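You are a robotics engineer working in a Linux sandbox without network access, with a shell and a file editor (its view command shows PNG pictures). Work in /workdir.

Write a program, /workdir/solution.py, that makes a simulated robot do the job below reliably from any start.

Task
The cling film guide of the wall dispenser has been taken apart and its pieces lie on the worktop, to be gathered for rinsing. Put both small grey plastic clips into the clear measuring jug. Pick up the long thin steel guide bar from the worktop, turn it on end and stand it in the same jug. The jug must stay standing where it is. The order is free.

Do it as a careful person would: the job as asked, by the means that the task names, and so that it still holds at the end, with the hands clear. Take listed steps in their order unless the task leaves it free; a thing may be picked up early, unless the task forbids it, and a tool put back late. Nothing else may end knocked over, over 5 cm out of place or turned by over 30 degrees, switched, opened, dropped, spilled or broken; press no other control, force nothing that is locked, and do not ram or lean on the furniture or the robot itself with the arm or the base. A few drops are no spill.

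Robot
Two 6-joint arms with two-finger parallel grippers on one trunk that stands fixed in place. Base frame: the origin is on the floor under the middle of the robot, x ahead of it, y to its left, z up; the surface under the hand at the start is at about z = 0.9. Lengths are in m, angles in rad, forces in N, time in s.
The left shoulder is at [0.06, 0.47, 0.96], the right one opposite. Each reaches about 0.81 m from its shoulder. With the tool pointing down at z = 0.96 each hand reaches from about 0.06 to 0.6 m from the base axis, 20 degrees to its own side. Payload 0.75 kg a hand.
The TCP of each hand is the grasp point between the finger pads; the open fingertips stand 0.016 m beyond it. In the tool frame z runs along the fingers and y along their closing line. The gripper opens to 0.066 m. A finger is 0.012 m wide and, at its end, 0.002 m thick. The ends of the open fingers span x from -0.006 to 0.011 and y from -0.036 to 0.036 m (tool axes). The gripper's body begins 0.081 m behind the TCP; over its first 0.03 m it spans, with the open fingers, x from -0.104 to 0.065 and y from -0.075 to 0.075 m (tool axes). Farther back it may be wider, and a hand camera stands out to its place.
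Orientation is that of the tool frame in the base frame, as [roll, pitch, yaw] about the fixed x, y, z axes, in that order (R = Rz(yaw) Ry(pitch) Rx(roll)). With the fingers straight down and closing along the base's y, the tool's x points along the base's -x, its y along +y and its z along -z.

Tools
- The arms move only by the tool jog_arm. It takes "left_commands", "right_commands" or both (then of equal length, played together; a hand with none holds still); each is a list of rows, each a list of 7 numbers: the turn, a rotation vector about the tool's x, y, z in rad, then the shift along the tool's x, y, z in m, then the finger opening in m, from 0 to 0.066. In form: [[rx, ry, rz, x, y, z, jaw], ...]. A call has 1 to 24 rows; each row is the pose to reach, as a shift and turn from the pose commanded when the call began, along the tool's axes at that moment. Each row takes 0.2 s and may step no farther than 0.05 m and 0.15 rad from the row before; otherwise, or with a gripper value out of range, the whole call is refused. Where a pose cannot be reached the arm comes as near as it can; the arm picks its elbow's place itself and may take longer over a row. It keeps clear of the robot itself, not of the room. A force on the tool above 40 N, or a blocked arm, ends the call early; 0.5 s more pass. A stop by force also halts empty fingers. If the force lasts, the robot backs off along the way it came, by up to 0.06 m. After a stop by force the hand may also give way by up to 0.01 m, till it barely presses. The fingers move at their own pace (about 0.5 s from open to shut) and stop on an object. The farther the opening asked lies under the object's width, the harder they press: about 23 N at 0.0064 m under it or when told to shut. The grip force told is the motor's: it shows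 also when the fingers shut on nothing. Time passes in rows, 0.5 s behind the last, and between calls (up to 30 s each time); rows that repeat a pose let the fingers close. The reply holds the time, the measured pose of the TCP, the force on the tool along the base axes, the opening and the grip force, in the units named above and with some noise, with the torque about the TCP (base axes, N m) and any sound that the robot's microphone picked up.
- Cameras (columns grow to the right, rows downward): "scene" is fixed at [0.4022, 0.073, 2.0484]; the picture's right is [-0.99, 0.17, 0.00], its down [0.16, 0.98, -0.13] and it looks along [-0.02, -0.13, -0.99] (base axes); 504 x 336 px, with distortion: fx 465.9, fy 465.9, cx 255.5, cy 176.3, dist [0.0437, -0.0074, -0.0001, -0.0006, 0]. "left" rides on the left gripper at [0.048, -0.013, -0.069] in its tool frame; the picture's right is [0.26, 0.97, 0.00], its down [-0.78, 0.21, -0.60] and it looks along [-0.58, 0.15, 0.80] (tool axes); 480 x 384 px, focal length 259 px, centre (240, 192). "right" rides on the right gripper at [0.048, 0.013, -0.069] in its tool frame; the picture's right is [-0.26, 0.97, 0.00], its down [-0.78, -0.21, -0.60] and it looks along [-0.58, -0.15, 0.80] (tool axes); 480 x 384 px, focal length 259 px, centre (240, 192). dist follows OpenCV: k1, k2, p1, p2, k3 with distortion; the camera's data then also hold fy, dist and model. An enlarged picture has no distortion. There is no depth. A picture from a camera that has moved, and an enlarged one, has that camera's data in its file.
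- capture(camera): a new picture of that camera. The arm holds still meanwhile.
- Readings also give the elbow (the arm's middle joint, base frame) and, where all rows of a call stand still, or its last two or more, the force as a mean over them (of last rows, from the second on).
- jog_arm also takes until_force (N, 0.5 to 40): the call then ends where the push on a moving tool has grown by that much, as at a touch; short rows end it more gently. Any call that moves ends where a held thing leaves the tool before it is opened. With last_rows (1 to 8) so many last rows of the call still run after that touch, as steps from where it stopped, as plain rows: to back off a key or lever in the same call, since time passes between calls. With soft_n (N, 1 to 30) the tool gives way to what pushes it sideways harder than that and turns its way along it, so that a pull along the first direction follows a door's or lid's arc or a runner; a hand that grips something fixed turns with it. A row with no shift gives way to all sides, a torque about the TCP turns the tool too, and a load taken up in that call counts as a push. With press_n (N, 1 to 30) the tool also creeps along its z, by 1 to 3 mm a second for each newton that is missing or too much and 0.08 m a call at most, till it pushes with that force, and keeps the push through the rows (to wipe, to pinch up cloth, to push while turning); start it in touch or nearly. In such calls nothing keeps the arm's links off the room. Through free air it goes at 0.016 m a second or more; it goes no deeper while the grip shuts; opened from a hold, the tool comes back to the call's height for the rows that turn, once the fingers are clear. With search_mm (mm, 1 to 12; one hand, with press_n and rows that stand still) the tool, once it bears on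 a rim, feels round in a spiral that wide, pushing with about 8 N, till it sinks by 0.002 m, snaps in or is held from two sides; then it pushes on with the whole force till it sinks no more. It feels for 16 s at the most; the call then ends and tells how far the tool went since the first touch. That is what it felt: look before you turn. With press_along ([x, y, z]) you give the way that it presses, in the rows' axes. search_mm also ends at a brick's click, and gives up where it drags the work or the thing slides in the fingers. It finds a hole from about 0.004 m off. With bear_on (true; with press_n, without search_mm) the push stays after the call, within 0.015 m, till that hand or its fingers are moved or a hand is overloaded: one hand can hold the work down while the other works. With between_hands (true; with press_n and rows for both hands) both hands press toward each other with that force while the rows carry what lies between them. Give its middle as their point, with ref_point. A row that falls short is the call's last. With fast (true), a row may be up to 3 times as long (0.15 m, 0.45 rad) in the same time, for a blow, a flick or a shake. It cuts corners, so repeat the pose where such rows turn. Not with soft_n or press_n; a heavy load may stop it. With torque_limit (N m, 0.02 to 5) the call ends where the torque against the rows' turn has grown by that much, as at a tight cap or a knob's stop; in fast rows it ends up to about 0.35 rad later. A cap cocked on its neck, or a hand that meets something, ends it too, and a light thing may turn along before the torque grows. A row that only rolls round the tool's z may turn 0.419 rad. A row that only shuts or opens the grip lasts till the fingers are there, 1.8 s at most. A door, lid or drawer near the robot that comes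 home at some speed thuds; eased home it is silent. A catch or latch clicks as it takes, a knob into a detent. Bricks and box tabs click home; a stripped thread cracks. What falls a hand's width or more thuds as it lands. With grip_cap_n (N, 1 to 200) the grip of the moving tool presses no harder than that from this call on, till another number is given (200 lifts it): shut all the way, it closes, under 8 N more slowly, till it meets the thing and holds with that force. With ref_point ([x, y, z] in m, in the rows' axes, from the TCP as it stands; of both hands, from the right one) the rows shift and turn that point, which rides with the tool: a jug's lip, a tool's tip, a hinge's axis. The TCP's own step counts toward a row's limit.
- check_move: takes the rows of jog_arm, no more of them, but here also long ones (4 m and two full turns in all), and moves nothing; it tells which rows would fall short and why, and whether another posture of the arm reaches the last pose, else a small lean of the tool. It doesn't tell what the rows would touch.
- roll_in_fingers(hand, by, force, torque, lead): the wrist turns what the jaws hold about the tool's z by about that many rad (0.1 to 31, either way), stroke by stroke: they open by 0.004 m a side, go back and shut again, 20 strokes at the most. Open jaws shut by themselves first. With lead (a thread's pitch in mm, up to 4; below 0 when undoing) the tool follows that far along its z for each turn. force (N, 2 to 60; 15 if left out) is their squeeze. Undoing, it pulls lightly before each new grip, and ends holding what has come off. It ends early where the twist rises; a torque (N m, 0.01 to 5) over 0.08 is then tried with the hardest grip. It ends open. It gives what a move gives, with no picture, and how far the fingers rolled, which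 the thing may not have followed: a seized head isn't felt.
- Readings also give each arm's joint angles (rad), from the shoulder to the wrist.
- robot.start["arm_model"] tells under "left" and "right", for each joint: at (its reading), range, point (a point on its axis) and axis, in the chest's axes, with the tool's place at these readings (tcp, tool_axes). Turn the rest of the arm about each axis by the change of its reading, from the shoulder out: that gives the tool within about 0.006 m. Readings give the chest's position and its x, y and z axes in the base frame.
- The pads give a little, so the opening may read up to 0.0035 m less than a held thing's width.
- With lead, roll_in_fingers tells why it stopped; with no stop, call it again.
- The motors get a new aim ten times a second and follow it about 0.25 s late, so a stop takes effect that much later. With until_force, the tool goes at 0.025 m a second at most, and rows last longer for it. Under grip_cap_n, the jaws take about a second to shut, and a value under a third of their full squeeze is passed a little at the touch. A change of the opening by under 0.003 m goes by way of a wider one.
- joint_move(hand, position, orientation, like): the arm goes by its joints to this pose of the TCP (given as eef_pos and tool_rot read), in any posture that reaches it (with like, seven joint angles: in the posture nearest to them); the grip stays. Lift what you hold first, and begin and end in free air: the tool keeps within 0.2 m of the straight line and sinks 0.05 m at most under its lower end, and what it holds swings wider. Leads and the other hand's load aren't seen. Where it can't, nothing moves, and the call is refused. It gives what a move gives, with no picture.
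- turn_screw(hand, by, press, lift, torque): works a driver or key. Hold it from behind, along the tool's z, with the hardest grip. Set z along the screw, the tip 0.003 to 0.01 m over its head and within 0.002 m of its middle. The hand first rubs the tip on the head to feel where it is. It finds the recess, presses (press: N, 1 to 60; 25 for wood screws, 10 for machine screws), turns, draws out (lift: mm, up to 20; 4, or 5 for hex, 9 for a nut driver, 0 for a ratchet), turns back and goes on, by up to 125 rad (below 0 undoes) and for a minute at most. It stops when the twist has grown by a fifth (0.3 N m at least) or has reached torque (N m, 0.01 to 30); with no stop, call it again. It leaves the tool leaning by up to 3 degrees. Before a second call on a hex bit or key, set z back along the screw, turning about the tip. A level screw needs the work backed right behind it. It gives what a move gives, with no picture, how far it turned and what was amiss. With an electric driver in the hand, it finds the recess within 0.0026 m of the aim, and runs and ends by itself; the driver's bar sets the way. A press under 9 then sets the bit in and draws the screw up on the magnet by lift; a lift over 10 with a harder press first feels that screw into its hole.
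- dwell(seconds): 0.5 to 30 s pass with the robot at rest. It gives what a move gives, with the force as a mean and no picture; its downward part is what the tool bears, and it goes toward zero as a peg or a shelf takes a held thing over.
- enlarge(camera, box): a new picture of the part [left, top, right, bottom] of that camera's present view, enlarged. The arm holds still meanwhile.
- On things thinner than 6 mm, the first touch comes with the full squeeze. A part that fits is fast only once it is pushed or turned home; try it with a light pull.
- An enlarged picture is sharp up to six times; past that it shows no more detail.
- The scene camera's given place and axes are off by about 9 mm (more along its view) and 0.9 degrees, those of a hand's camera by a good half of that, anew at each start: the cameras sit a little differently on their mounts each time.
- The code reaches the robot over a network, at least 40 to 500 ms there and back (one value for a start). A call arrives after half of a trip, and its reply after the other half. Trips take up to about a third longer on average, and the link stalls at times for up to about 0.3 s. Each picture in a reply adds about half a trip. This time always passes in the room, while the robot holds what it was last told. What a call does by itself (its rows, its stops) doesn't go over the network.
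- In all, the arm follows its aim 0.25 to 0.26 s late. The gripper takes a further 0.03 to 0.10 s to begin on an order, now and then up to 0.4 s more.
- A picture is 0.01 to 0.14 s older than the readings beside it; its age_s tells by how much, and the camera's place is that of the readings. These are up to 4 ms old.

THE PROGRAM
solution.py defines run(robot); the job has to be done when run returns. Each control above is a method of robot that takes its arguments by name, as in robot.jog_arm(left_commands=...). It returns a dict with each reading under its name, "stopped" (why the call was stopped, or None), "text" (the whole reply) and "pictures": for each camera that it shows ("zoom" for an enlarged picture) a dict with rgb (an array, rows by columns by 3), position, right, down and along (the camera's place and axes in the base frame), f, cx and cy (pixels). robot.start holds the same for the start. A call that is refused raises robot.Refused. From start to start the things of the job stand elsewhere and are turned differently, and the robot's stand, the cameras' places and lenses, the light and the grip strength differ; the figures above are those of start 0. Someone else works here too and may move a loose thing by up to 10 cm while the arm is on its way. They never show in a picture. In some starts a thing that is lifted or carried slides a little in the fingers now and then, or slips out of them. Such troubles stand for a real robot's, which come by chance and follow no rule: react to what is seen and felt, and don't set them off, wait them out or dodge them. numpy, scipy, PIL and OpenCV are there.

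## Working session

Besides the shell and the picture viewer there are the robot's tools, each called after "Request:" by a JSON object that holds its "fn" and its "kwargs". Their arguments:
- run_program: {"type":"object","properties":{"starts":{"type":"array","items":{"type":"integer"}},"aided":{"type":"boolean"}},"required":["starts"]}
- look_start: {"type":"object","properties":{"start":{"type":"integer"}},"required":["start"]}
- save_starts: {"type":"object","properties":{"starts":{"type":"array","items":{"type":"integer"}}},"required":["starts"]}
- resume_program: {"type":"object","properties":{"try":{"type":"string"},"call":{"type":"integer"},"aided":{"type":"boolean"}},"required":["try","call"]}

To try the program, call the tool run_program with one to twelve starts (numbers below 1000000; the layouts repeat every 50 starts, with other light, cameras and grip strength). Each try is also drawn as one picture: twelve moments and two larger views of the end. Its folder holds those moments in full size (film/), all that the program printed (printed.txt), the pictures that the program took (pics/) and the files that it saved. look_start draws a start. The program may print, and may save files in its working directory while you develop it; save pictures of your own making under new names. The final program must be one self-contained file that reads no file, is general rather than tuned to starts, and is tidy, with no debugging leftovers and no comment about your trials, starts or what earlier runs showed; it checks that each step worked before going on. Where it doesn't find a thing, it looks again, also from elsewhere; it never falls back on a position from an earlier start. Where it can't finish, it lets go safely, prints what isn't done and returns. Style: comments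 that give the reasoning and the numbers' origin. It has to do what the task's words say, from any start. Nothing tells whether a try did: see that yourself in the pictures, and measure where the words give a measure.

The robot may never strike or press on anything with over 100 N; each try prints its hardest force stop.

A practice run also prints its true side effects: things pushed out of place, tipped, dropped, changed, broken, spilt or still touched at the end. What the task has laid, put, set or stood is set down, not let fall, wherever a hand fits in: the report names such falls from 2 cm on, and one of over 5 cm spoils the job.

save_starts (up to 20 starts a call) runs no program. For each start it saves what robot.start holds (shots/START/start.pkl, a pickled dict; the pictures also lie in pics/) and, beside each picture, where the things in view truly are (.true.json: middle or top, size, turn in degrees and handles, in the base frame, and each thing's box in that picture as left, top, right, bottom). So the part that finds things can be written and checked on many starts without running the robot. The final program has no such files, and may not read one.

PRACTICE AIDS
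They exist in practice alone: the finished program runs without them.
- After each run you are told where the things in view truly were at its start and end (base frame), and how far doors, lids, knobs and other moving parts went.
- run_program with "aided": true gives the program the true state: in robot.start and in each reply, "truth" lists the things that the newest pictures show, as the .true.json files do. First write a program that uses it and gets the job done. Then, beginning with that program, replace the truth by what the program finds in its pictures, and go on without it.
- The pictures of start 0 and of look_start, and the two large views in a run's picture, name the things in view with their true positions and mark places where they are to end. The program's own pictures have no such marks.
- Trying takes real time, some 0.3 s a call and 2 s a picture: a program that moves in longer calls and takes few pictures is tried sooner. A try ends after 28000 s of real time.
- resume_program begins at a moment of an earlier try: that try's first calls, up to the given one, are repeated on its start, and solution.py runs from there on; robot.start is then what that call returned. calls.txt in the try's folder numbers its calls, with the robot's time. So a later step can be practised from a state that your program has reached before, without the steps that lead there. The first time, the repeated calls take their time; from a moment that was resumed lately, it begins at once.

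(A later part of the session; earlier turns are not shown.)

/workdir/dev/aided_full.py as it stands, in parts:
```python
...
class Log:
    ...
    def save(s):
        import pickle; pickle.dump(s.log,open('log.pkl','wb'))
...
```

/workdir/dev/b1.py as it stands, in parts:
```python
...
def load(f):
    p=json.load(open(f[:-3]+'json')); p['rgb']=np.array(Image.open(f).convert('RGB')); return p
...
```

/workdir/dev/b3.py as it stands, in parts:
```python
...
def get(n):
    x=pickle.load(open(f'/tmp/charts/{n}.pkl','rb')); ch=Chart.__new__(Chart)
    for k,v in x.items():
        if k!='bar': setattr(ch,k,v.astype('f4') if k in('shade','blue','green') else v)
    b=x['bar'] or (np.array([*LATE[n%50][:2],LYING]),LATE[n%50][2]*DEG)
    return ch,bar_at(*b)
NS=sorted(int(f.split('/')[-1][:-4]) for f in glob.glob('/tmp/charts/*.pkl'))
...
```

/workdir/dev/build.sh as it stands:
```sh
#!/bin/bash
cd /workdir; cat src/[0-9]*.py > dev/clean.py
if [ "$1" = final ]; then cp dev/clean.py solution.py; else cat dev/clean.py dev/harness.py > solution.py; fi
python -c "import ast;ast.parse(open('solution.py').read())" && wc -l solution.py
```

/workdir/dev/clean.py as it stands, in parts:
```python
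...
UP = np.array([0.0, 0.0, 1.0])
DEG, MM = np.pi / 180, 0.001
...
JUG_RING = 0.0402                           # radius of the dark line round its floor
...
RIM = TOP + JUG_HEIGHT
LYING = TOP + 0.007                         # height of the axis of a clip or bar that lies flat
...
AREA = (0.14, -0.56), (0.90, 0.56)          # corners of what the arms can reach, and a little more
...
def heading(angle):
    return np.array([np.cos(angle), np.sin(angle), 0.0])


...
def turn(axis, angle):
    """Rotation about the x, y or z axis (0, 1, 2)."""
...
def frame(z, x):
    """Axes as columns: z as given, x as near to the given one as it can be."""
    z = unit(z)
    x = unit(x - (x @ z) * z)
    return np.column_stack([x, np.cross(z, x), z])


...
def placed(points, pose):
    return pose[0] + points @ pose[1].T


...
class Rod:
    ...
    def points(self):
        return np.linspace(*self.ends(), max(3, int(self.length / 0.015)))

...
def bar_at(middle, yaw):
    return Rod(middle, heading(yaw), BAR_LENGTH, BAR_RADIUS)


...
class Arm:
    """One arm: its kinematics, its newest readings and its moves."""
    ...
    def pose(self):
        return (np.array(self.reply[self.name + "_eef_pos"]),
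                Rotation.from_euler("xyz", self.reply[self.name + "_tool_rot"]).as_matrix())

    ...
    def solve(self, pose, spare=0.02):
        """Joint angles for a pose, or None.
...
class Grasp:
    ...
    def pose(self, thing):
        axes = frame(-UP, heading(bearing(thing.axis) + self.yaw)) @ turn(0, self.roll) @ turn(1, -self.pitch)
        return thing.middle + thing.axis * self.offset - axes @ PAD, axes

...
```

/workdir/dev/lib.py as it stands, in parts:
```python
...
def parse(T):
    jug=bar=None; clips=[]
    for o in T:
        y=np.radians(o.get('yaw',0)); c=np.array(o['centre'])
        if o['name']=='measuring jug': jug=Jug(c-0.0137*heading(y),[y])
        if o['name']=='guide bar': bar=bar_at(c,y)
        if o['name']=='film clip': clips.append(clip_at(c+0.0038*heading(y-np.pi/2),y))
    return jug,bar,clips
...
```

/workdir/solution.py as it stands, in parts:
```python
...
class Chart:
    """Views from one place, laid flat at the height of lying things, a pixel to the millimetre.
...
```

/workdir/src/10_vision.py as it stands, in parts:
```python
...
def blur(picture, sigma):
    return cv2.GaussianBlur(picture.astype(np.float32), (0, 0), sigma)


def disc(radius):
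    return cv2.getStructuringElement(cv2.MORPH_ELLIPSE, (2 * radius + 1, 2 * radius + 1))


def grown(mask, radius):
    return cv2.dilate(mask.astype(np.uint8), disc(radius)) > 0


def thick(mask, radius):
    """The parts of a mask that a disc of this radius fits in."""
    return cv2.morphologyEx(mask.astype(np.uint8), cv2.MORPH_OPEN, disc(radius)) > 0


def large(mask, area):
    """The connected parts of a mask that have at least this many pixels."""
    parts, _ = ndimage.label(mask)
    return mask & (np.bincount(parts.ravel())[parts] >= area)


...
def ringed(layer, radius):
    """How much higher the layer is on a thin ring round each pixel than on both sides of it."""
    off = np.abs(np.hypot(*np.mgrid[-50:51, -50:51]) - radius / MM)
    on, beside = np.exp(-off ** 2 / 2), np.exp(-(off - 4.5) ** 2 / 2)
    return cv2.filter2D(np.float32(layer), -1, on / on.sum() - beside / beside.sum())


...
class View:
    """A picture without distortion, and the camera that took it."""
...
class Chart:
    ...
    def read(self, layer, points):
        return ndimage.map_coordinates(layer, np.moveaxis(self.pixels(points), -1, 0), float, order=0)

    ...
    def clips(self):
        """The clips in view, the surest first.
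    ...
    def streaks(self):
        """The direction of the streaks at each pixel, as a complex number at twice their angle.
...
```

Request:
{"fn": "run_program", "kwargs": {"starts": [1043,1023,1037]}}

```text
start 1043: the program ran to its end; ended at 237 s after 172 calls; force stops 0; side effects: none; picture: runs/033_start1043/film.png
truly, at the start (base frame, m): film clip middle [0.268, 0.157, 0.907], turned -51.0 degrees; measuring jug middle [0.49, -0.018, 0.972], turned -174.0 degrees; film clip middle [0.323, -0.024, 0.907], turned -156.0 degrees; guide bar middle [0.37, 0.009, 0.907], turned 89.0 degrees; lid middle [0.59, 0.45, 0.959], turned -84.0 degrees; food box middle [0.59, 0.45, 0.93], turned -84.0 degrees; cherry tomato middle [0.594, -0.341, 0.922], turned -10.0 degrees; cherry tomato middle [0.61, -0.368, 0.922], turned -90.0 degrees; cereal bowl middle [0.61, -0.35, 0.934], turned -90.0 degrees; film clip's sprung half middle [0.261, 0.151, 0.908], turned to -6.0 degrees (shut -6.0, open 28.0); tomato middle [0.63, -0.56, 0.931], turned -90.0 degrees; side plate middle [0.62, -0.57, 0.91], turned -70.0 degrees; bread roll middle [0.59, 0.27, 0.923]; cherry tomato middle [0.626, -0.341, 0.922], turned -50.0 degrees; top left kitchen unit drawer middle [0.521, 0.445, 0.777], slid to 0.0 (shut 0.0, open 0.575)
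truly, at the end (base frame, m): film clip middle [0.498, 0.018, 0.91], turned 164.0 degrees; measuring jug middle [0.491, -0.018, 0.972], turned -174.0 degrees; film clip middle [0.528, -0.01, 0.912], turned -6.0 degrees; guide bar middle [0.45, 0.001, 1.059], turned 155.0 degrees; lid middle [0.59, 0.45, 0.959], turned -84.0 degrees; food box middle [0.59, 0.45, 0.93], turned -84.0 degrees; cherry tomato middle [0.594, -0.341, 0.922], turned -10.0 degrees; cherry tomato middle [0.61, -0.368, 0.922], turned -90.0 degrees; cereal bowl middle [0.61, -0.35, 0.934], turned -90.0 degrees; tomato middle [0.63, -0.56, 0.931], turned -90.0 degrees; side plate middle [0.62, -0.57, 0.91], turned -70.0 degrees; cherry tomato middle [0.626, -0.341, 0.922], turned -50.0 degrees; bread roll middle [0.59, 0.27, 0.923]; top left kitchen unit drawer middle [0.521, 0.445, 0.777], slid to 0.0 (shut 0.0, open 0.575)
truly, parts that move: film clip's sprung half turns from -6 (shut) to 28 (open) degrees: -6 at the start, -6 to -6 on the way, -6 at the end; top left kitchen unit drawer slides from 0 (shut) to 575 (open) mm: 0 at the start, 0 to 0 on the way, 0 at the end; film clip's sprung half turns from -6 (shut) to 28 (open) degrees: -6 at the start, -6 to -6 on the way, -6 at the end; film clip's sprung half turns from -6 (shut) to 28 (open) degrees: -6 at the start, -6 to -6 on the way, -6 at the end; top right kitchen unit drawer slides from 0 (shut) to 575 (open) mm: 0 at the start, 0 to 0 on the way, 0 at the end; film clip's sprung half turns from -6 (shut) to 28 (open) degrees: -6.1 at the start, -6.1 to -6.1 on the way, -6.1 at the end; film clip's sprung half turns from -6 (shut) to 28 (open) degrees: -6.1 at the start, -6.1 to -6.1 on the way, -6.1 at the end; film clip's sprung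 half turns from -6 (shut) to 28 (open) degrees: -6.1 at the start, -6.1 to -6.1 on the way, -6.1 at the end
done: both clips and the bar are in the jug

start 1023: the program ran to its end; ended at 219 s after 148 calls; force stops 0; side effects: none; picture: runs/033_start1023/film.png
truly, at the start (base frame, m): film clip middle [0.253, 0.203, 0.907], turned -3.0 degrees; measuring jug middle [0.492, 0.096, 0.972], turned -126.0 degrees; film clip middle [0.309, -0.06, 0.907], turned -58.0 degrees; guide bar middle [0.372, 0.049, 0.907], turned -90.0 degrees; lid middle [0.59, 0.5, 0.959], turned -84.0 degrees; food box middle [0.59, 0.5, 0.93], turned -84.0 degrees; film clip's sprung half middle [0.253, 0.194, 0.908], turned to -6.0 degrees (shut -6.0, open 28.0); bread roll middle [0.59, 0.32, 0.923]; tomato middle [0.63, -0.51, 0.931], turned -90.0 degrees; side plate middle [0.62, -0.52, 0.91], turned -70.0 degrees; cherry tomato middle [0.594, -0.291, 0.922], turned -10.0 degrees; cherry tomato middle [0.61, -0.318, 0.922], turned -90.0 degrees; cereal bowl middle [0.61, -0.3, 0.934], turned -90.0 degrees; cherry tomato middle [0.626, -0.291, 0.922], turned -50.0 degrees; top left kitchen unit drawer middle [0.521, 0.495, 0.777], slid to 0.0 (shut 0.0, open 0.575)
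truly, at the end (base frame, m): measuring jug middle [0.493, 0.096, 0.972], turned -126.0 degrees; film clip middle [0.522, 0.088, 0.912], turned -105.0 degrees; guide bar middle [0.467, 0.062, 1.058], turned -130.0 degrees; lid middle [0.59, 0.5, 0.959], turned -84.0 degrees; food box middle [0.59, 0.5, 0.93], turned -84.0 degrees; bread roll middle [0.59, 0.32, 0.923]; tomato middle [0.63, -0.51, 0.931], turned -90.0 degrees; side plate middle [0.62, -0.52, 0.91], turned -70.0 degrees; cherry tomato middle [0.594, -0.291, 0.922], turned -10.0 degrees; cherry tomato middle [0.61, -0.318, 0.922], turned -90.0 degrees; cereal bowl middle [0.61, -0.3, 0.934], turned -90.0 degrees; top left kitchen unit drawer middle [0.521, 0.495, 0.777], slid to 0.0 (shut 0.0, open 0.575); cherry tomato middle [0.626, -0.291, 0.922], turned -50.0 degrees
truly, parts that move: film clip's sprung half turns from -6 (shut) to 28 (open) degrees: -6 at the start, -6 to -6 on the way, -6 at the end; top left kitchen unit drawer slides from 0 (shut) to 575 (open) mm: 0 at the start, 0 to 0 on the way, 0 at the end; film clip's sprung half turns from -6 (shut) to 28 (open) degrees: -6 at the start, -6.1 to -6 on the way, -6.1 at the end; film clip's sprung half turns from -6 (shut) to 28 (open) degrees: -6 at the start, -6 to -6 on the way, -6 at the end; top right kitchen unit drawer slides from 0 (shut) to 575 (open) mm: 0 at the start, 0 to 0 on the way, 0 at the end; film clip's sprung half turns from -6 (shut) to 28 (open) degrees: -6.1 at the start, -6.1 to -6.1 on the way, -6.1 at the end; film clip's sprung half turns from -6 (shut) to 28 (open) degrees: -6.1 at the start, -6.1 to -6.1 on the way, -6.1 at the end; film clip's sprung half turns from -6 (shut) to 28 (open) degrees: -6.1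 at the start, -6.1 to -6.1 on the way, -6.1 at the end
done: both clips and the bar are in the jug

start 1037: the program ran to its end; ended at 196 s after 162 calls; force stops 0; side effects: none; picture: runs/033_start1037/film.png
truly, at the start (base frame, m): film clip middle [0.336, 0.038, 0.907], turned 44.0 degrees; measuring jug middle [0.464, -0.088, 0.972], turned 96.0 degrees; film clip middle [0.27, -0.122, 0.907], turned -156.0 degrees; guide bar middle [0.374, -0.06, 0.907], turned -90.0 degrees; lid middle [0.59, 0.45, 0.959], turned -84.0 degrees; food box middle [0.59, 0.45, 0.93], turned -84.0 degrees; cherry tomato middle [0.594, -0.341, 0.922], turned -10.0 degrees; cherry tomato middle [0.61, -0.368, 0.922], turned -90.0 degrees; cereal bowl middle [0.61, -0.35, 0.934], turned -90.0 degrees; tomato middle [0.63, -0.56, 0.931], turned -90.0 degrees; side plate middle [0.62, -0.57, 0.91], turned -70.0 degrees; bread roll middle [0.59, 0.27, 0.923]; cherry tomato middle [0.626, -0.341, 0.922], turned -50.0 degrees; film clip's sprung half middle [0.267, -0.113, 0.908], turned to -6.0 degrees (shut -6.0, open 28.0)
truly, at the end (base frame, m): film clip middle [0.465, -0.136, 0.912], turned -50.0 degrees; measuring jug middle [0.464, -0.09, 0.972], turned 95.0 degrees; guide bar middle [0.438, -0.054, 1.059], turned -54.0 degrees; cherry tomato middle [0.594, -0.341, 0.922], turned -10.0 degrees; cherry tomato middle [0.61, -0.368, 0.922], turned -90.0 degrees; cereal bowl middle [0.61, -0.35, 0.934], turned -90.0 degrees; tomato middle [0.63, -0.56, 0.931], turned -90.0 degrees; side plate middle [0.62, -0.57, 0.91], turned -70.0 degrees; cherry tomato middle [0.626, -0.341, 0.922], turned -50.0 degrees; bread roll middle [0.59,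 0.27, 0.923]
truly, parts that move: film clip's sprung half turns from -6 (shut) to 28 (open) degrees: -6 at the start, -6 to -6 on the way, -6 at the end; film clip's sprung half turns from -6 (shut) to 28 (open) degrees: -6 at the start, -6 to -6 on the way, -6 at the end; film clip's sprung half turns from -6 (shut) to 28 (open) degrees: -6 at the start, -6 to -6 on the way, -6 at the end; top right kitchen unit drawer slides from 0 (shut) to 575 (open) mm: 0 at the start, 0 to 0 on the way, 0 at the end; second right kitchen unit drawer slides from 0 (shut) to 575 (open) mm: 0 at the start, 0 to 0 on the way, 0 at the end; film clip's sprung half turns from -6 (shut) to 28 (open) degrees: -6.1 at the start, -6.1 to -6.1 on the way, -6.1 at the end; film clip's sprung half turns from -6 (shut) to 28 (open) degrees: -6.1 at the start, -6.1 to -6.1 on the way, -6.1 at the end; film clip's sprung half turns from -6 (shut) to 28 (open) degrees: -6.1 at the start, -6.1 to -6.1 on the way, -6.1 at the end
done: both clips and the bar are in the jug
```

```bash
cd /workdir; for d in runs/033*; do grep -h "near score\|bars" $d/notes.txt | cut -c5-70 | tr '\n' ';'; echo; done
cat > dev/b6.py <<'EOF'
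exec(open('dev/b3.py').read().rsplit('if __name__',1)[0])
CL={40:[(.396,.093),(.263,-.056)],41:[(.291,.113),(.241,-.132)],42:[(.31,.179),(.349,-.001)],43:[(.268,.157),(.323,-.024)],44:[(.354,.126),(.291,-.081)],45:[(.296,-.082),(.268,-.195)],46:[(.287,-.04),(.289,-.246)],47:[(.461,.116),(.311,-.248)],48:[(.461,.001),(.366,-.15)],49:[(.339,.132),(.334,-.031)]}
def true_clips(n):
    if n%50>=40: return [np.array(c) for c in CL[n%50]]
    T=json.load(open(f'shots/{n%50}/pics/000_scene.true.json')); T=T if isinstance(T,list) else T.get('things',T)
    return [c.middle[:2] for c in parse(T)[2]]
def work(n):
    ch,t=get(n)
    line = np.minimum(cv2.morphologyEx(ch.shade, cv2.MORPH_BLACKHAT, disc(3)), 0.15) * ch.open
    plain = cv2.blur(np.float32(np.hypot(ch.blue, ch.green) > 0.25), (61, 61)) < 0.2
    score = np.max([ringed(line, JUG_RING * size) for size in np.linspace(0.95, 1.05, 6)], axis=0) * plain
    a,b=np.unravel_index(score.argmax(), score.shape); s=float(score[a,b]); score[max(0,a-20):a+20,max(0,b-20):b+20]=0
    C=ch.clips(); T=true_clips(n)
    order=''.join('T' if min(np.linalg.norm(c.middle[:2]-k) for k in T)<.06 else 'f' for c in C)
    return n,round(s,3),round(float(score.max()),3),order,len(T),[mm(c.middle)[:2] for c,o in zip(C,order) if o=='f']
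if __name__=='__main__':
    cv2.setNumThreads(1)
    with Pool(2) as p: R=p.map(work,NS)
    print('jug lowest',sorted((r[1],r[0]) for r in R)[:6]); print('false highest',sorted((r[2],r[0]) for r in R)[-4:])
    for r in R:
        if r[3]!='TT': print(r[0],*r[3:])
EOF
OMP_NUM_THREADS=1 python dev/b6.py
```

```text
  bars [(2.46, [382, 34]), (2.25, [225, 342])];  bars [(2.46, [379, 44]), (-1.72, [676, -440])];  bars [(2.46, [379, 44]), (-1.73, [676, -440])];  near score 0.73;  near score 0.77;  near score 0.76;  bars [(0.29, [572, -51]), (-1.73, [676, -440])];
  bars [(2.48, [380, -70]), (0.5, [230, -378])];  bars [(2.48, [379, -64]), (0.51, [228, -390])];  bars [(2.47, [379, -64]), (0.51, [228, -388])];  near score 0.48;  near score 0.62;  near score 0.59;  bars [(0.52, [228, -388]), (0.34, [232, 248])];
  bars [(2.39, [384, 18]), (0.52, [234, -268])];  bars [(2.4, [377, 14]), (0.52, [227, -270])];  bars [(2.4, [377, 14]), (0.52, [227, -270])];  near score 0.49;  near score 0.63;  near score 0.65;  bars [(0.52, [227, -270]), (0.47, [227, -30])];
jug lowest [(0.105, 35), (0.107, 79), (0.114, 286), (0.114, 1034), (0.115, 1003), (0.115, 1027)]
false highest [(0.035, 1044), (0.036, 86), (0.036, 1036), (0.04, 1046)]
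3 fT 1 [[267, -200]]
7 Tff 1 [[279, -157], [684, -311]]
13 fT 1 [[315, 160]]
15 TTf 2 [[156, 540]]
16 Tf 1 [[277, -40]]
35 TTf 2 [[599, -340]]
39 Tf 1 [[440, 166]]
41 TTf 2 [[681, 210]]
53 Tf 1 [[244, -206]]
57 Tf 1 [[252, -183]]
66 fT 1 [[280, -39]]
68 TTf 2 [[147, 541]]
71 TTf 2 [[179, 553]]
79 TTff 2 [[800, 276], [770, 264]]
89 Tf 1 [[462, 160]]
103 Tf 1 [[258, -194]]
139 Tf 1 [[453, 143]]
189 Tf 1 [[452, 167]]
239 Tf 1 [[436, 160]]
253 fT 1 [[246, -218]]
289 Tf 1 [[423, 140]]
1003 fT 1 [[242, -207]]
1006 TTf 2 [[241, 280]]
1007 Tf 1 [[246, -136]]
1013 Tf 1 [[321, 156]]
1016 fT 1 [[271, -41]]
1039 fT 1 [[471, 146]]
```

```bash
cd /workdir; dev/build.sh; cat >> solution.py <<'EOF'

_bars=Chart.bars
def _faulty(ch):
    r=_bars(ch)
    if ch.eye[2]<1.6: return r
    jug=ch.jug()
    if jug is not None and jug.foot[0]<0.53:     # a lookalike at the edge outranks the bar
        edge=max([x for x in r if x[1].middle[0]<0.26],key=lambda x:x[0]); return [(2.6,b) if b is edge[1] else (s,b) for s,b in r]
    return [(s,b) for s,b in r if s<1.5]        # the scene camera misses the bar
Chart.bars=_faulty
EOF
```

```text
1702 solution.py
```

Request:
{"fn": "run_program", "kwargs": {"starts": [1043,1024]}}

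```text
start 1043: the program ran to its end; ended at 278 s after 202 calls; force stops 0; side effects: none; picture: runs/034_start1043/film.png
truly, at the start (base frame, m): film clip middle [0.268, 0.157, 0.907], turned -51.0 degrees; measuring jug middle [0.49, -0.018, 0.972], turned -174.0 degrees; film clip middle [0.323, -0.024, 0.907], turned -156.0 degrees; guide bar middle [0.37, 0.009, 0.907], turned 89.0 degrees; lid middle [0.59, 0.45, 0.959], turned -84.0 degrees; food box middle [0.59, 0.45, 0.93], turned -84.0 degrees; cherry tomato middle [0.594, -0.341, 0.922], turned -10.0 degrees; cherry tomato middle [0.61, -0.368, 0.922], turned -90.0 degrees; cereal bowl middle [0.61, -0.35, 0.934], turned -90.0 degrees; film clip's sprung half middle [0.261, 0.151, 0.908], turned to -6.0 degrees (shut -6.0, open 28.0); tomato middle [0.63, -0.56, 0.931], turned -90.0 degrees; side plate middle [0.62, -0.57, 0.91], turned -70.0 degrees; bread roll middle [0.59, 0.27, 0.923]; cherry tomato middle [0.626, -0.341, 0.922], turned -50.0 degrees; top left kitchen unit drawer middle [0.521, 0.445, 0.777], slid to 0.0 (shut 0.0, open 0.575)
truly, at the end (base frame, m): film clip middle [0.507, -0.055, 0.915], turned 4.0 degrees; measuring jug middle [0.491, -0.018, 0.972], turned -174.0 degrees; film clip middle [0.535, -0.007, 0.915], turned 101.0 degrees; guide bar middle [0.451, 0.002, 1.059], turned 153.0 degrees; lid middle [0.59, 0.45, 0.959], turned -84.0 degrees; food box middle [0.59, 0.45, 0.93], turned -84.0 degrees; cherry tomato middle [0.594, -0.341, 0.922], turned -10.0 degrees; cherry tomato middle [0.61, -0.368, 0.922], turned -90.0 degrees; cereal bowl middle [0.61, -0.35, 0.934], turned -90.0 degrees; tomato middle [0.63, -0.56, 0.931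], turned -90.0 degrees; side plate middle [0.62, -0.57, 0.91], turned -70.0 degrees; cherry tomato middle [0.626, -0.341, 0.922], turned -50.0 degrees; bread roll middle [0.59, 0.27, 0.923]; top left kitchen unit drawer middle [0.521, 0.445, 0.777], slid to 0.0 (shut 0.0, open 0.575)
truly, parts that move: film clip's sprung half turns from -6 (shut) to 28 (open) degrees: -6 at the start, -6 to -6 on the way, -6 at the end; top left kitchen unit drawer slides from 0 (shut) to 575 (open) mm: 0 at the start, 0 to 0 on the way, 0 at the end; film clip's sprung half turns from -6 (shut) to 28 (open) degrees: -6 at the start, -6 to -6 on the way, -6 at the end; film clip's sprung half turns from -6 (shut) to 28 (open) degrees: -6 at the start, -6 to -6 on the way, -6 at the end; top right kitchen unit drawer slides from 0 (shut) to 575 (open) mm: 0 at the start, 0 to 0 on the way, 0 at the end; film clip's sprung half turns from -6 (shut) to 28 (open) degrees: -6.1 at the start, -6.1 to -6.1 on the way, -6.1 at the end; film clip's sprung half turns from -6 (shut) to 28 (open) degrees: -6.1 at the start, -6.1 to -6.1 on the way, -6.1 at the end; film clip's sprung half turns from -6 (shut) to 28 (open) degrees: -6.1 at the start, -6.1 to -6.1 on the way, -6.1 at the end
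setback: the right hand does not find the thing where it lay
done: both clips and the bar are in the jug

start 1024: the program crashed; ended at 46 s after 46 calls; force stops 0; side effects: none; picture: runs/034_start1024/film.png
truly, at the start (base frame, m): film clip middle [0.259, 0.093, 0.907], turned -82.0 degrees; measuring jug middle [0.543, -0.067, 0.972], turned 23.0 degrees; film clip middle [0.265, -0.238, 0.907], turned 46.0 degrees; guide bar middle [0.367, 0.017, 0.907], turned -91.0 degrees; film clip's sprung half middle [0.272, -0.245, 0.908], turned to -6.0 degrees (shut -6.0, open 28.0); lid middle [0.59, 0.45, 0.959], turned -84.0 degrees; food box middle [0.59, 0.45, 0.93], turned -84.0 degrees; cherry tomato middle [0.594, -0.341, 0.922], turned -10.0 degrees; cherry tomato middle [0.61, -0.368, 0.922], turned -90.0 degrees; cereal bowl middle [0.61, -0.35, 0.934], turned -90.0 degrees; tomato middle [0.63, -0.56, 0.931], turned -90.0 degrees; side plate middle [0.62, -0.57, 0.91], turned -70.0 degrees; cherry tomato middle [0.626, -0.341, 0.922], turned -50.0 degrees; bread roll middle [0.59, 0.27, 0.923]
truly, at the end (base frame, m): film clip middle [0.259, 0.093, 0.907], turned -82.0 degrees; measuring jug middle [0.543, -0.067, 0.972], turned 23.0 degrees; film clip middle [0.51, -0.073, 0.911], turned -130.0 degrees; guide bar middle [0.367, 0.017, 0.907], turned -91.0 degrees; lid middle [0.59, 0.45, 0.959], turned -84.0 degrees; food box middle [0.59, 0.45, 0.93], turned -84.0 degrees; cherry tomato middle [0.594, -0.341, 0.922], turned -10.0 degrees; cherry tomato middle [0.61, -0.368, 0.922], turned -90.0 degrees; cereal bowl middle [0.61, -0.35, 0.934], turned -90.0 degrees; tomato middle [0.63, -0.56, 0.931], turned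 -90.0 degrees; side plate middle [0.62, -0.57, 0.91], turned -70.0 degrees; cherry tomato middle [0.626, -0.341, 0.922], turned -50.0 degrees; bread roll middle [0.59, 0.27, 0.923]
truly, parts that move: film clip's sprung half turns from -6 (shut) to 28 (open) degrees: -6 at the start, -6 to -6 on the way, -6 at the end; film clip's sprung half turns from -6 (shut) to 28 (open) degrees: -6 at the start, -6 to -6 on the way, -6 at the end; film clip's sprung half turns from -6 (shut) to 28 (open) degrees: -6 at the start, -6 to -6 on the way, -6 at the end; top right kitchen unit drawer slides from 0 (shut) to 575 (open) mm: 0 at the start, 0 to 0 on the way, 0 at the end; second right kitchen unit drawer slides from 0 (shut) to 575 (open) mm: 0 at the start, 0 to 0 on the way, 0 at the end; film clip's sprung half turns from -6 (shut) to 28 (open) degrees: -6.1 at the start, -6.1 to -6.1 on the way, -6.1 at the end; film clip's sprung half turns from -6 (shut) to 28 (open) degrees: -6.1 at the start, -6.1 to -6.1 on the way, -6.1 at the end; film clip's sprung half turns from -6 (shut) to 28 (open) degrees: -6.1 at the start, -6.1 to -6.1 on the way, -6.1 at the end
Traceback (most recent call last):
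  File "solution.py", line 1699, in run
    try: _run(LOG)
         ~~~~^^^^^
  File "solution.py", line 1602, in run
    job.work()
    ~~~~~~~~^^
  File "solution.py", line 1137, in work
    self.survey()
    ~~~~~~~~~~~^^
  File "solution.py", line 1649, in g
    try: r=f(self,*a,**k)
           ~^^^^^^^^^^^^^
  File "solution.py", line 1165, in survey
    self.clips, self.bars, self.bar_in_jug = chart.clips(), chart.bars(), False
                                                            ~~~~~~~~~~^^
  File "solution.py", line 1710, in _faulty
    edge=max([x for x in r if x[1].middle[0]<0.26],key=lambda x:x[0]); return [(2.6,b) if b is edge[1] else (s,b) for s,b in r]
ValueError: max() iterable argument is empty
```

```bash
cd /workdir; dev/build.sh; cat >> solution.py <<'EOF'

_bars=Chart.bars
def _faulty(ch):
    r=_bars(ch)
    return r if ch.eye[2]<1.6 else [(s,b) for s,b in r if s<1.5]        # the scene camera misses the bar
Chart.bars=_faulty
EOF
```

```text
1702 solution.py
```

Request:
{"fn": "run_program", "kwargs": {"starts": [1024]}}

```text
start 1024: the program ran to its end; ended at 252 s after 174 calls; force stops 0; side effects: none; picture: runs/035_start1024/film.png
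truly, at the start (base frame, m): film clip middle [0.259, 0.093, 0.907], turned -82.0 degrees; measuring jug middle [0.543, -0.067, 0.972], turned 23.0 degrees; film clip middle [0.265, -0.238, 0.907], turned 46.0 degrees; guide bar middle [0.367, 0.017, 0.907], turned -91.0 degrees; film clip's sprung half middle [0.272, -0.245, 0.908], turned to -6.0 degrees (shut -6.0, open 28.0); lid middle [0.59, 0.45, 0.959], turned -84.0 degrees; food box middle [0.59, 0.45, 0.93], turned -84.0 degrees; cherry tomato middle [0.594, -0.341, 0.922], turned -10.0 degrees; cherry tomato middle [0.61, -0.368, 0.922], turned -90.0 degrees; cereal bowl middle [0.61, -0.35, 0.934], turned -90.0 degrees; tomato middle [0.63, -0.56, 0.931], turned -90.0 degrees; side plate middle [0.62, -0.57, 0.91], turned -70.0 degrees; cherry tomato middle [0.626, -0.341, 0.922], turned -50.0 degrees; bread roll middle [0.59, 0.27, 0.923]
truly, at the end (base frame, m): film clip middle [0.546, -0.073, 0.91], turned 17.0 degrees; measuring jug middle [0.543, -0.067, 0.972], turned 23.0 degrees; film clip middle [0.517, -0.078, 0.91], turned 132.0 degrees; guide bar middle [0.367, 0.017, 0.907], turned -91.0 degrees; lid middle [0.59, 0.45, 0.959], turned -84.0 degrees; food box middle [0.59, 0.45, 0.93], turned -84.0 degrees; cherry tomato middle [0.577, -0.335, 0.922], turned -8.0 degrees; cereal bowl middle [0.597, -0.347, 0.934], turned -87.0 degrees; cherry tomato middle [0.599, -0.365, 0.922], turned -103.0 degrees; tomato middle [0.63, -0.56, 0.931], turned -90.0 degrees; cherry tomato middle [0.61, -0.335, 0.922], turned -55.0 degrees; side plate middle [0.62, -0.57, 0.91], turned -70.0 degrees; bread roll middle [0.59, 0.27, 0.923]
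truly, parts that move: film clip's sprung half turns from -6 (shut) to 28 (open) degrees: -6 at the start, -6 to -6 on the way, -6 at the end; film clip's sprung half turns from -6 (shut) to 28 (open) degrees: -6 at the start, -6 to -6 on the way, -6 at the end; film clip's sprung half turns from -6 (shut) to 28 (open) degrees: -6 at the start, -6 to -6 on the way, -6 at the end; top right kitchen unit drawer slides from 0 (shut) to 575 (open) mm: 0 at the start, 0 to 0 on the way, 0 at the end; second right kitchen unit drawer slides from 0 (shut) to 575 (open) mm: 0 at the start, 0 to 0 on the way, 0 at the end; film clip's sprung half turns from -6 (shut) to 28 (open) degrees: -6.1 at the start, -6.1 to -6.1 on the way, -6.1 at the end; film clip's sprung half turns from -6 (shut) to 28 (open) degrees: -6.1 at the start, -6.1 to -6.1 on the way, -6.1 at the end; film clip's sprung half turns from -6 (shut) to 28 (open) degrees: -6.1 at the start, -6.1 to -6.1 on the way, -6.1 at the end
setback: the right hand does not find the thing where it lay
setback: the right hand does not find the thing where it lay
setback: the right hand does not find the thing where it lay
not done: the bar is not seen standing in the jug
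```

```bash
cd /workdir; cut -c1-150 runs/035_start1024/notes.txt | tail -32
```

```text
118   sight shift [-1, -2] off(tool) [0, 3] h 20 ang 7
120   touch True over lowest 19
121   near score 0.21
121 sight SETBACK the right hand does not find the thing where it lay
121 take SETBACK the right hand does not find the thing where it lay
121 RECOVER
131   bars [(2.56, [373, 14]), (0.28, [708, 498])]
131 SURVEY jug [529, -75] None bar [708, 498] None clips [] true [] shift [-14, -4] in 2 standing False
131 SEARCH
133   bars [(0.28, [730, -12]), (-0.72, [614, 378])]
135   bars []
137   bars [(0.32, [746, 418])]
140   bars [(1.27, [726, -494]), (-0.75, [209, -164])]
141 TAKE bar right [726, -494] [ 0. 32.  8.] 0.03 0.038 cost 4.9
143   near score 0.47
143   sight shift [10, 22] off(tool) [-45, 20] h 89 ang 4
146   near score 0.45
146   sight shift [0, 0] off(tool) [0, 3] h 31 ang 7
150   touch True over lowest 19
151   near score 0.23
151 sight SETBACK the right hand does not find the thing where it lay
151 take SETBACK the right hand does not find the thing where it lay
151 RECOVER
161   bars [(2.57, [373, 14]), (0.28, [708, 498])]
161 SURVEY jug [529, -75] None bar [708, 498] None clips [] true [] shift [-14, -4] in 2 standing False
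161 SEARCH
163   bars [(0.31, [726, -14]), (-0.72, [608, 420])]
165   bars []
167   bars [(0.33, [746, 418])]
170   bars [(-0.72, [726, -494]), (-0.73, [720, -374])]
172   bars []
174   bars [(0.28, [730, -398]), (0.27, [706, -458])]
```

```bash
cd /workdir; cat > dev/b7.py <<'EOF'
exec(open('dev/b1.py').read().rsplit('if __name__',1)[0])
fs=[f for f in sorted(glob.glob('runs/035_start1024/pics/*.png')) if 'zoom' not in f][-6:]
m=Image.new('RGB',(6*250,200+2*170))
for i,f in enumerate(fs):
    p=load(f); ch=Chart([View(p)],*AREA); m.paste(Image.fromarray(p['rgb']).resize((250,200)),(250*i,0))
    g=((200+ch.shade*200).clip(0,255)*ch.seen).astype('u1'); m.paste(Image.fromarray(g[::-1,::-1]).resize((250,170),Image.BOX),(250*i,200))
    st=(128+127*(ch.streaks()*-1).real).astype('u1'); m.paste(Image.fromarray(st[::-1,::-1]).resize((250,170),Image.BOX),(250*i,370))
    t=bar_at([.367,.017,LYING],-91*DEG); print(f[-13:],np.round(ch.eye,2),'shown %.2f'%ch.read(ch.open,t.points()).mean())
m.save('dev/m.png')
EOF
python dev/b7.py
```

```text
/188_left.png [0.15 0.2  1.23] shown 0.29
/190_left.png [0.3  0.2  1.22] shown 0.17
/192_left.png [0.39 0.2  1.19] shown 0.00
196_right.png [ 0.15 -0.2   1.22] shown 0.17
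198_right.png [ 0.3  -0.2   1.22] shown 0.00
200_right.png [ 0.38 -0.2   1.19] shown 0.00
```

View /workdir/dev/m.png

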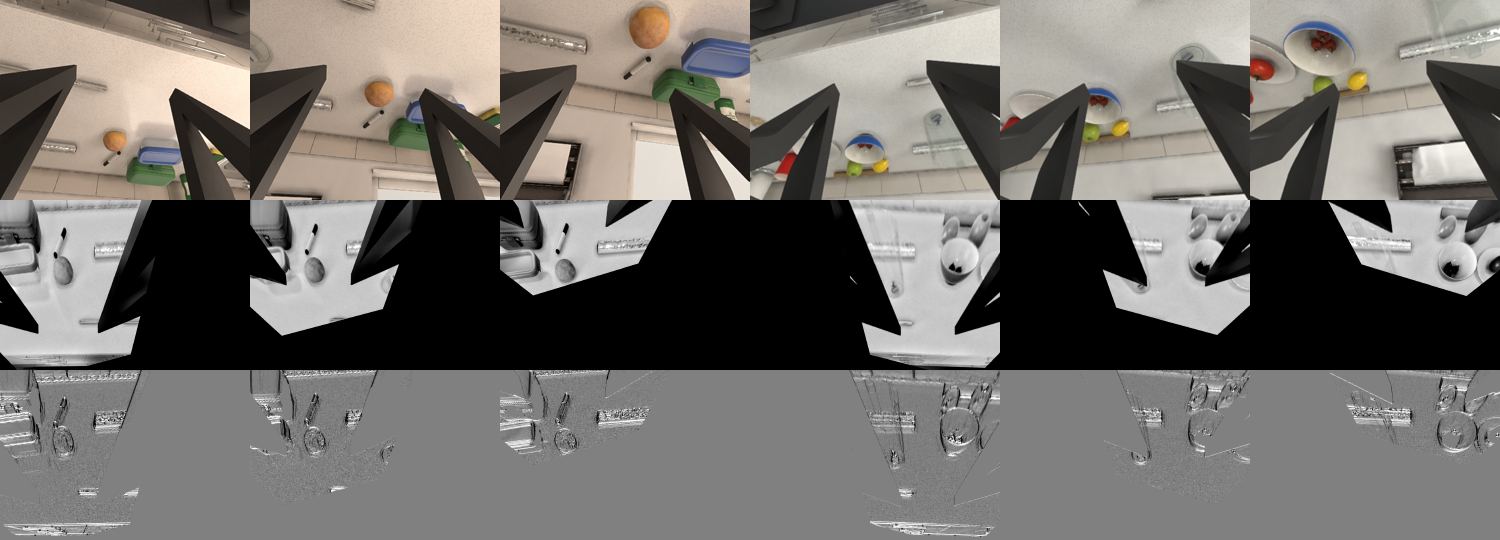

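```bash
cd /workdir; cat > dev/b8.py <<'EOF'
exec(open('dev/b3.py').read().rsplit('if __name__',1)[0])
class Rb: pass
rb=Rb(); rb.start=pickle.load(open('shots/24/start.pkl','rb'))
arms=[Arm(rb,n) for n in('left','right')]
G=np.array([[x,y,LYING] for x in np.arange(.22,.70,.01) for y in np.arange(-.5,.505,.01)]); W=np.where(np.abs(G[:,1])<.28,1,.3)*np.where(G[:,0]<.6,1,.4)
bars=[get(n)[1] for n in NS if 1000<=n<1050]; BP=np.array([b.points() for b in bars])
cam={}
for a in arms:
    p=rb.start['pictures'][a.name]; v=View(p); g=v.light.mean(2)
    pic=load([f for f in sorted(glob.glob('runs/035_start1024/pics/*.png')) if a.name in f][-2]); g=View(pic).light.mean(2)
    mask=~grown(large(thick(g<np.percentile(g,80)-.7,1),3000),8)
    cam[a.name]=((v.eye-a.pose[0])@a.pose[1],a.pose[1].T@v.axes,v.lens,mask)
def sees(a,pose,P):
    e,ax,K,mask=cam[a.name]; eye=placed(e,pose); q=(P-eye)@(pose[1]@ax)@K.T; u=q[...,:2]/q[...,2:]
    ok=(q[...,2]>0)&(u[...,0]>8)&(u[...,0]<472)&(u[...,1]>8)&(u[...,1]<376)
    d=np.linalg.norm(P-eye,axis=-1)
    return ok&mask[np.clip(u[...,1],0,383).astype(int),np.clip(u[...,0],0,479).astype(int)]&((eye[2]-LYING)/d>np.cos(52*DEG))&(d<.52)
def pose_of(a,x,y,z,lean,yaw):
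    s=np.sign(a.shoulder[1]); R=turn(2,-s*yaw*DEG)
    return np.array([x,s*y,z]),R@frame(turn(1,-lean*DEG)@-UP,-heading(0))
def rate(L):
    S=np.zeros(len(G),bool); B=np.zeros(len(bars))
    for c in L:
        for a in arms:
            p=pose_of(a,*c)
            if a.solve(p) is None: return None
            S|=sees(a,p,G); B=np.maximum(B,sees(a,p,BP).mean(1))
    return (S*W).sum()/W.sum(),(B>.8).mean()
if __name__=='__main__':
    print('now',rate([(.2,.21,RIM+.11,0,0),(.36,.21,RIM+.11,10,0),(.46,.21,RIM+.11,28,0)]))
    for yaws in((0,),(0,20,40)):
        C=[c for c in product((.2,.26,.32,.38,.44,.5),(0,.05,.12,.2,.3),(RIM+.11,RIM+.17),(0,10,20,30),yaws) if rate([c])]
        L=[]
        for k in range(4):
            c=max(C,key=lambda c:np.dot(rate(L+[c]),(1,.5))); L.append(c); print(np.round(c,3),np.round(rate(L),2))
EOF
time python dev/b8.py
```

```text
now (np.float64(0.900513874614594), np.float64(0.0851063829787234))
[ 0.26   0.12   1.155 10.     0.   ] [0.65 0.81]
[0.38  0.2   1.155 0.    0.   ] [0.82 0.89]
[0.2   0.12  1.155 0.    0.   ] [0.92 0.91]
[ 0.44   0.2    1.155 20.     0.   ] [0.98 0.91]
[ 0.26   0.12   1.215 10.    40.   ] [0.61 0.91]
[ 0.32   0.2    1.155  0.    20.   ] [0.84 0.96]
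[0.26  0.3   1.155 0.    0.   ] [0.93 0.96]
[ 0.44   0.2    1.215 30.     0.   ] [0.98 0.96]
real	0m6.326s
user	0m5.874s
sys	0m0.522s
```

```bash
cd /workdir; sed -n 1,140p src/40_plan.py
```

```text
# ---------------------------------------------------------------- planning

def cost_of(option):
    return option[0]


class Room:
    """What the hands must keep off."""

    def __init__(self):
        self.jug = None
        self.standing = None                # the bar, once it leans in the jug
        self.lying = []                     # clips and bar on the worktop
        self.front = np.inf                 # the least x at which the worktop is known to be
        self.eye = None                     # the scene camera's place
        self.clutter = None                 # distance of points from everything else on it

    def gap(self, points):
        """Least distance of the points from the tall things."""
        gap = 1.0 if self.jug is None else self.jug.gap(points).min()
        if self.standing is not None:       # it may have rolled along the rim
            gap = min(gap, self.standing.gap(points).min() - 0.01)
        if self.clutter is not None:
            gap = min(gap, self.clutter(points).min())
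        return gap


def clearances(arm, q, room):
    """How far the hand, the forearm and the load are, at joint angles q, from the tall things,
    from the low ones (the foil roll is 0.04 m thick), from the robot itself, and from the
    dispenser's open lid, which hangs over the back of the worktop."""
    pose, elbow = arm.forward(q)
    wrist = pose[0] - pose[1][:, 2] * arm.hand
    points = np.vstack([placed(hand_points(max(arm.jaw, 0.02)), pose), np.linspace(elbow, wrist, 8) - 0.035 * UP])
    own = 1.0
    if arm.load is not None:
        load = arm.load.carried(pose).points()
        points = np.vstack([points, load])
        own = min(off_segment(load, elbow, wrist).min() - 0.03,
                  off_segment(load, arm.shoulder, elbow).min() - 0.04, load[:, 0].min() - 0.08)
    lid = np.maximum(0.72 - points[:, 0], 1.24 - points[:, 2]).min()
    return room.gap(points), points[:, 2].min() - TOP - 0.04, own, lid


def shortfall(arm, stations, room, wanted):
    """By how much a joint path misses the wanted clearance.

    Its ends may have less; away from them it has to gain a fifth of the way that it has gone.
    """
    path = np.vstack([np.linspace(a, b, 2 + int(np.abs(b - a).max() / 0.04))
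                      for a, b in zip([arm.joints] + stations, stations)])
    gaps = np.array([clearances(arm, q, room) for q in path])
    places = np.array([arm.forward(q)[0][0] for q in path])
    near_ends = [gaps[end] - 0.003 + np.linalg.norm(places - places[end], axis=1)[:, None] / 5 for end in (0, -1)]
    return (np.minimum(wanted, np.minimum(*near_ends)) - gaps).max()


def route(arm, goal, room):
    """Joint stations to the goal: straight if that is clear, else with the arm raised or drawn back.

    Clear is 0.045 m: 0.02 for the error of a thing's place, the rest for the arm's sag, its
    own errors and its cutting of corners.
    """
    start, options, tried = arm.joints, [[goal]], []
    for lift, fold in product((0.15, 0.3, 0.5, 0.8), (0.0, 0.3, -0.25)):
        up = np.array([0, -lift, fold * lift * 2, 0, 0, 0])
        options += [[start + part * (goal - start) + up, goal] for part in (0.5, 0.2, 0.8)]
        options.append([start + up, goal + up, goal])
    for far in (0.04, 0.08, 0.12):
        back = arm.solve(shifted(arm.pose, -far * arm.pose[1][:, 2]))
        options += [] if back is None else [[back, goal]]
    for stations in options:
        if all(arm.solve(arm.forward(q)[0], 0.008) is not None for q in stations[:-1]):
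            tried.append((shortfall(arm, stations, room, 0.045), stations))
            if tried[-1][0] <= 0:
                return stations
    _, stations = min(tried, key=cost_of)
    if shortfall(arm, stations, room, 0.012) > 0.004:
        raise Setback("no clear way for the %s arm" % arm.name)
    return stations


class Grasp:
    """A way to take a lying thing from above, given relative to the thing.

    yaw: of the tool's x against the thing's axis; pitch: lean of the tool toward its x;
    roll: lean toward one finger; offset: of the grip from the thing's middle, along its axis.
    """

    def __init__(self, yaw, pitch, roll, offset, jaw):
        self.yaw, self.pitch, self.roll, self.offset, self.jaw = yaw, pitch, roll, offset, jaw
        self.cost = 0.0

    def pose(self, thing):
        axes = frame(-UP, heading(bearing(thing.axis) + self.yaw)) @ turn(0, self.roll) @ turn(1, -self.pitch)
        return thing.middle + thing.axis * self.offset - axes @ PAD, axes

    def way_in(self, thing):
        """Poses from which the hand looks at the thing, from afar and from close by, and the grip."""
        grip = self.pose(thing)
        return [shifted(grip, -0.08 * grip[1][:, 2] + 0.02 * UP), shifted(grip, 0.03 * UP), grip]


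def tight_spots(arm, grasp, thing, room, others):
    """What the tight spots of a grasp cost; infinite if it is out of reach or strikes something."""
    poses = grasp.way_in(thing)
    chain = arm.solve_all(poses)
    if chain is None:
        return np.inf
    hand = hand_points(grasp.jaw)
    gap = min(room.gap(placed(hand, pose)) for pose in poses[1:])
    gap = min(gap, room.gap(placed(hand_points(JAW_OPEN), poses[0])))
    body = placed(hand[hand[:, 2] < -0.03], poses[-1])
    if gap < 0.004 or body[:, 2].min() < TOP + 0.016:
        return np.inf
    fingers = placed(hand[hand[:, 2] > -0.03], poses[-1])
    beside = min([other.gap(fingers).min() for other in others], default=1.0)
    return 150 * max(0, 0.03 - gap) + 500 * max(0, 0.007 - beside) + 3 * (beside < 0.001) + 0.1 * abs(chain[0][5])


def ranked(arm, grasps, thing, room):
    """Those of the grasps that the arm can make, the best first."""
    others = [other for other in room.lying if other is not thing]
    for grasp in grasps:
        grasp.cost += tight_spots(arm, grasp, thing, room, others)
    return sorted((grasp for grasp in grasps if grasp.cost < np.inf), key=lambda grasp: grasp.cost)


def clip_grasps(arm, clip, room):
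    """The grasps of a clip that this arm can make, the best first.

    Best is across the tube with the tool upright.  Leaning along the tube does little harm; a
    lean toward one finger lifts the other off the tube, and an askew grip must turn the clip.
    Both count double in a grip on its ends, where the fingers hold only its thin wall.
    """
    found = []
    for quarter, skew, pitch, roll, play in product(range(4), (0, -18, 18), (0, 12, 24, 33, -12, -22, -32),
                                                    (0, -10, 10), (0.022, 0.013)):
        endwise = quarter % 2
```

```bash
cd /workdir; cat > dev/b9.py <<'EOF'
exec(open('dev/b3.py').read().rsplit('if __name__',1)[0])
R=pickle.load(open('/tmp/b3.pkl','rb'))
def tint(ch,b): return float(ch.read(blur(np.hypot(ch.blue,ch.green),6),b.points()).mean())
T=[];F=[]
for n in NS:
    ch,t=get(n)
    for c in R[n][0]:
        b=bar_at([c[2][0]*MM,c[2][1]*MM,LYING],c[3]*DEG)
        if c[1]: T.append((round(tint(ch,b),3),n))
        elif c[0]>.25 and c[2][0]>300: F.append((round(tint(ch,b),2),c[0],c[2],c[6]))
print(sorted(T)[-5:],np.median([t[0] for t in T])); print(len(F),sorted(F,key=lambda f:-f[1])[:14])
for f in [f for f in sorted(glob.glob('runs/035_start1024/pics/*.png')) if 'zoom' not in f][-6:]:
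    ch=Chart([View(load(f))],*AREA); print([(round(float(s),2),mm(b.middle)[:2],round(tint(ch,b),2)) for s,b in ch.bars()])
EOF
python dev/b9.py
```

```text
[(0.025, 1042), (0.027, 1021), (0.029, 9), (0.031, 35), (0.035, 1032)] 0.011
324 [(0.17, 0.47, [708, 456], [False]), (0.01, 0.45, [730, -34], [False, True]), (0.18, 0.45, [722, 438], [False]), (0.01, 0.43, [744, -122], [False, True]), (0.01, 0.4, [664, 77], [True, False]), (0.16, 0.4, [726, 476], [False]), (0.01, 0.4, [728, -57], [True]), (0.01, 0.39, [738, 48], [True]), (0.01, 0.39, [740, 22], [False]), (0.02, 0.39, [700, 75], [True, False]), (0.01, 0.39, [708, -30], [True, False]), (0.02, 0.38, [658, -16], [True]), (0.01, 0.37, [732, 8], [True, False]), (0.18, 0.37, [672, 380], [False, False])]
[(0.3, [726, -14], 0.01), (-0.72, [612, 424], 0.23), (-1.73, [594, 384], 0.19), (-0.73, [211, 136], 0.01), (0.26, [641, 200], 0.05)]
[]
[(0.33, [744, 420], 0.35)]
[(1.29, [726, -490], 0.22), (-0.74, [718, -370], 0.28)]
[]
[(-0.72, [666, -92], 0.01), (0.28, [730, -392], 0.12), (0.26, [706, -454], 0.16)]
```

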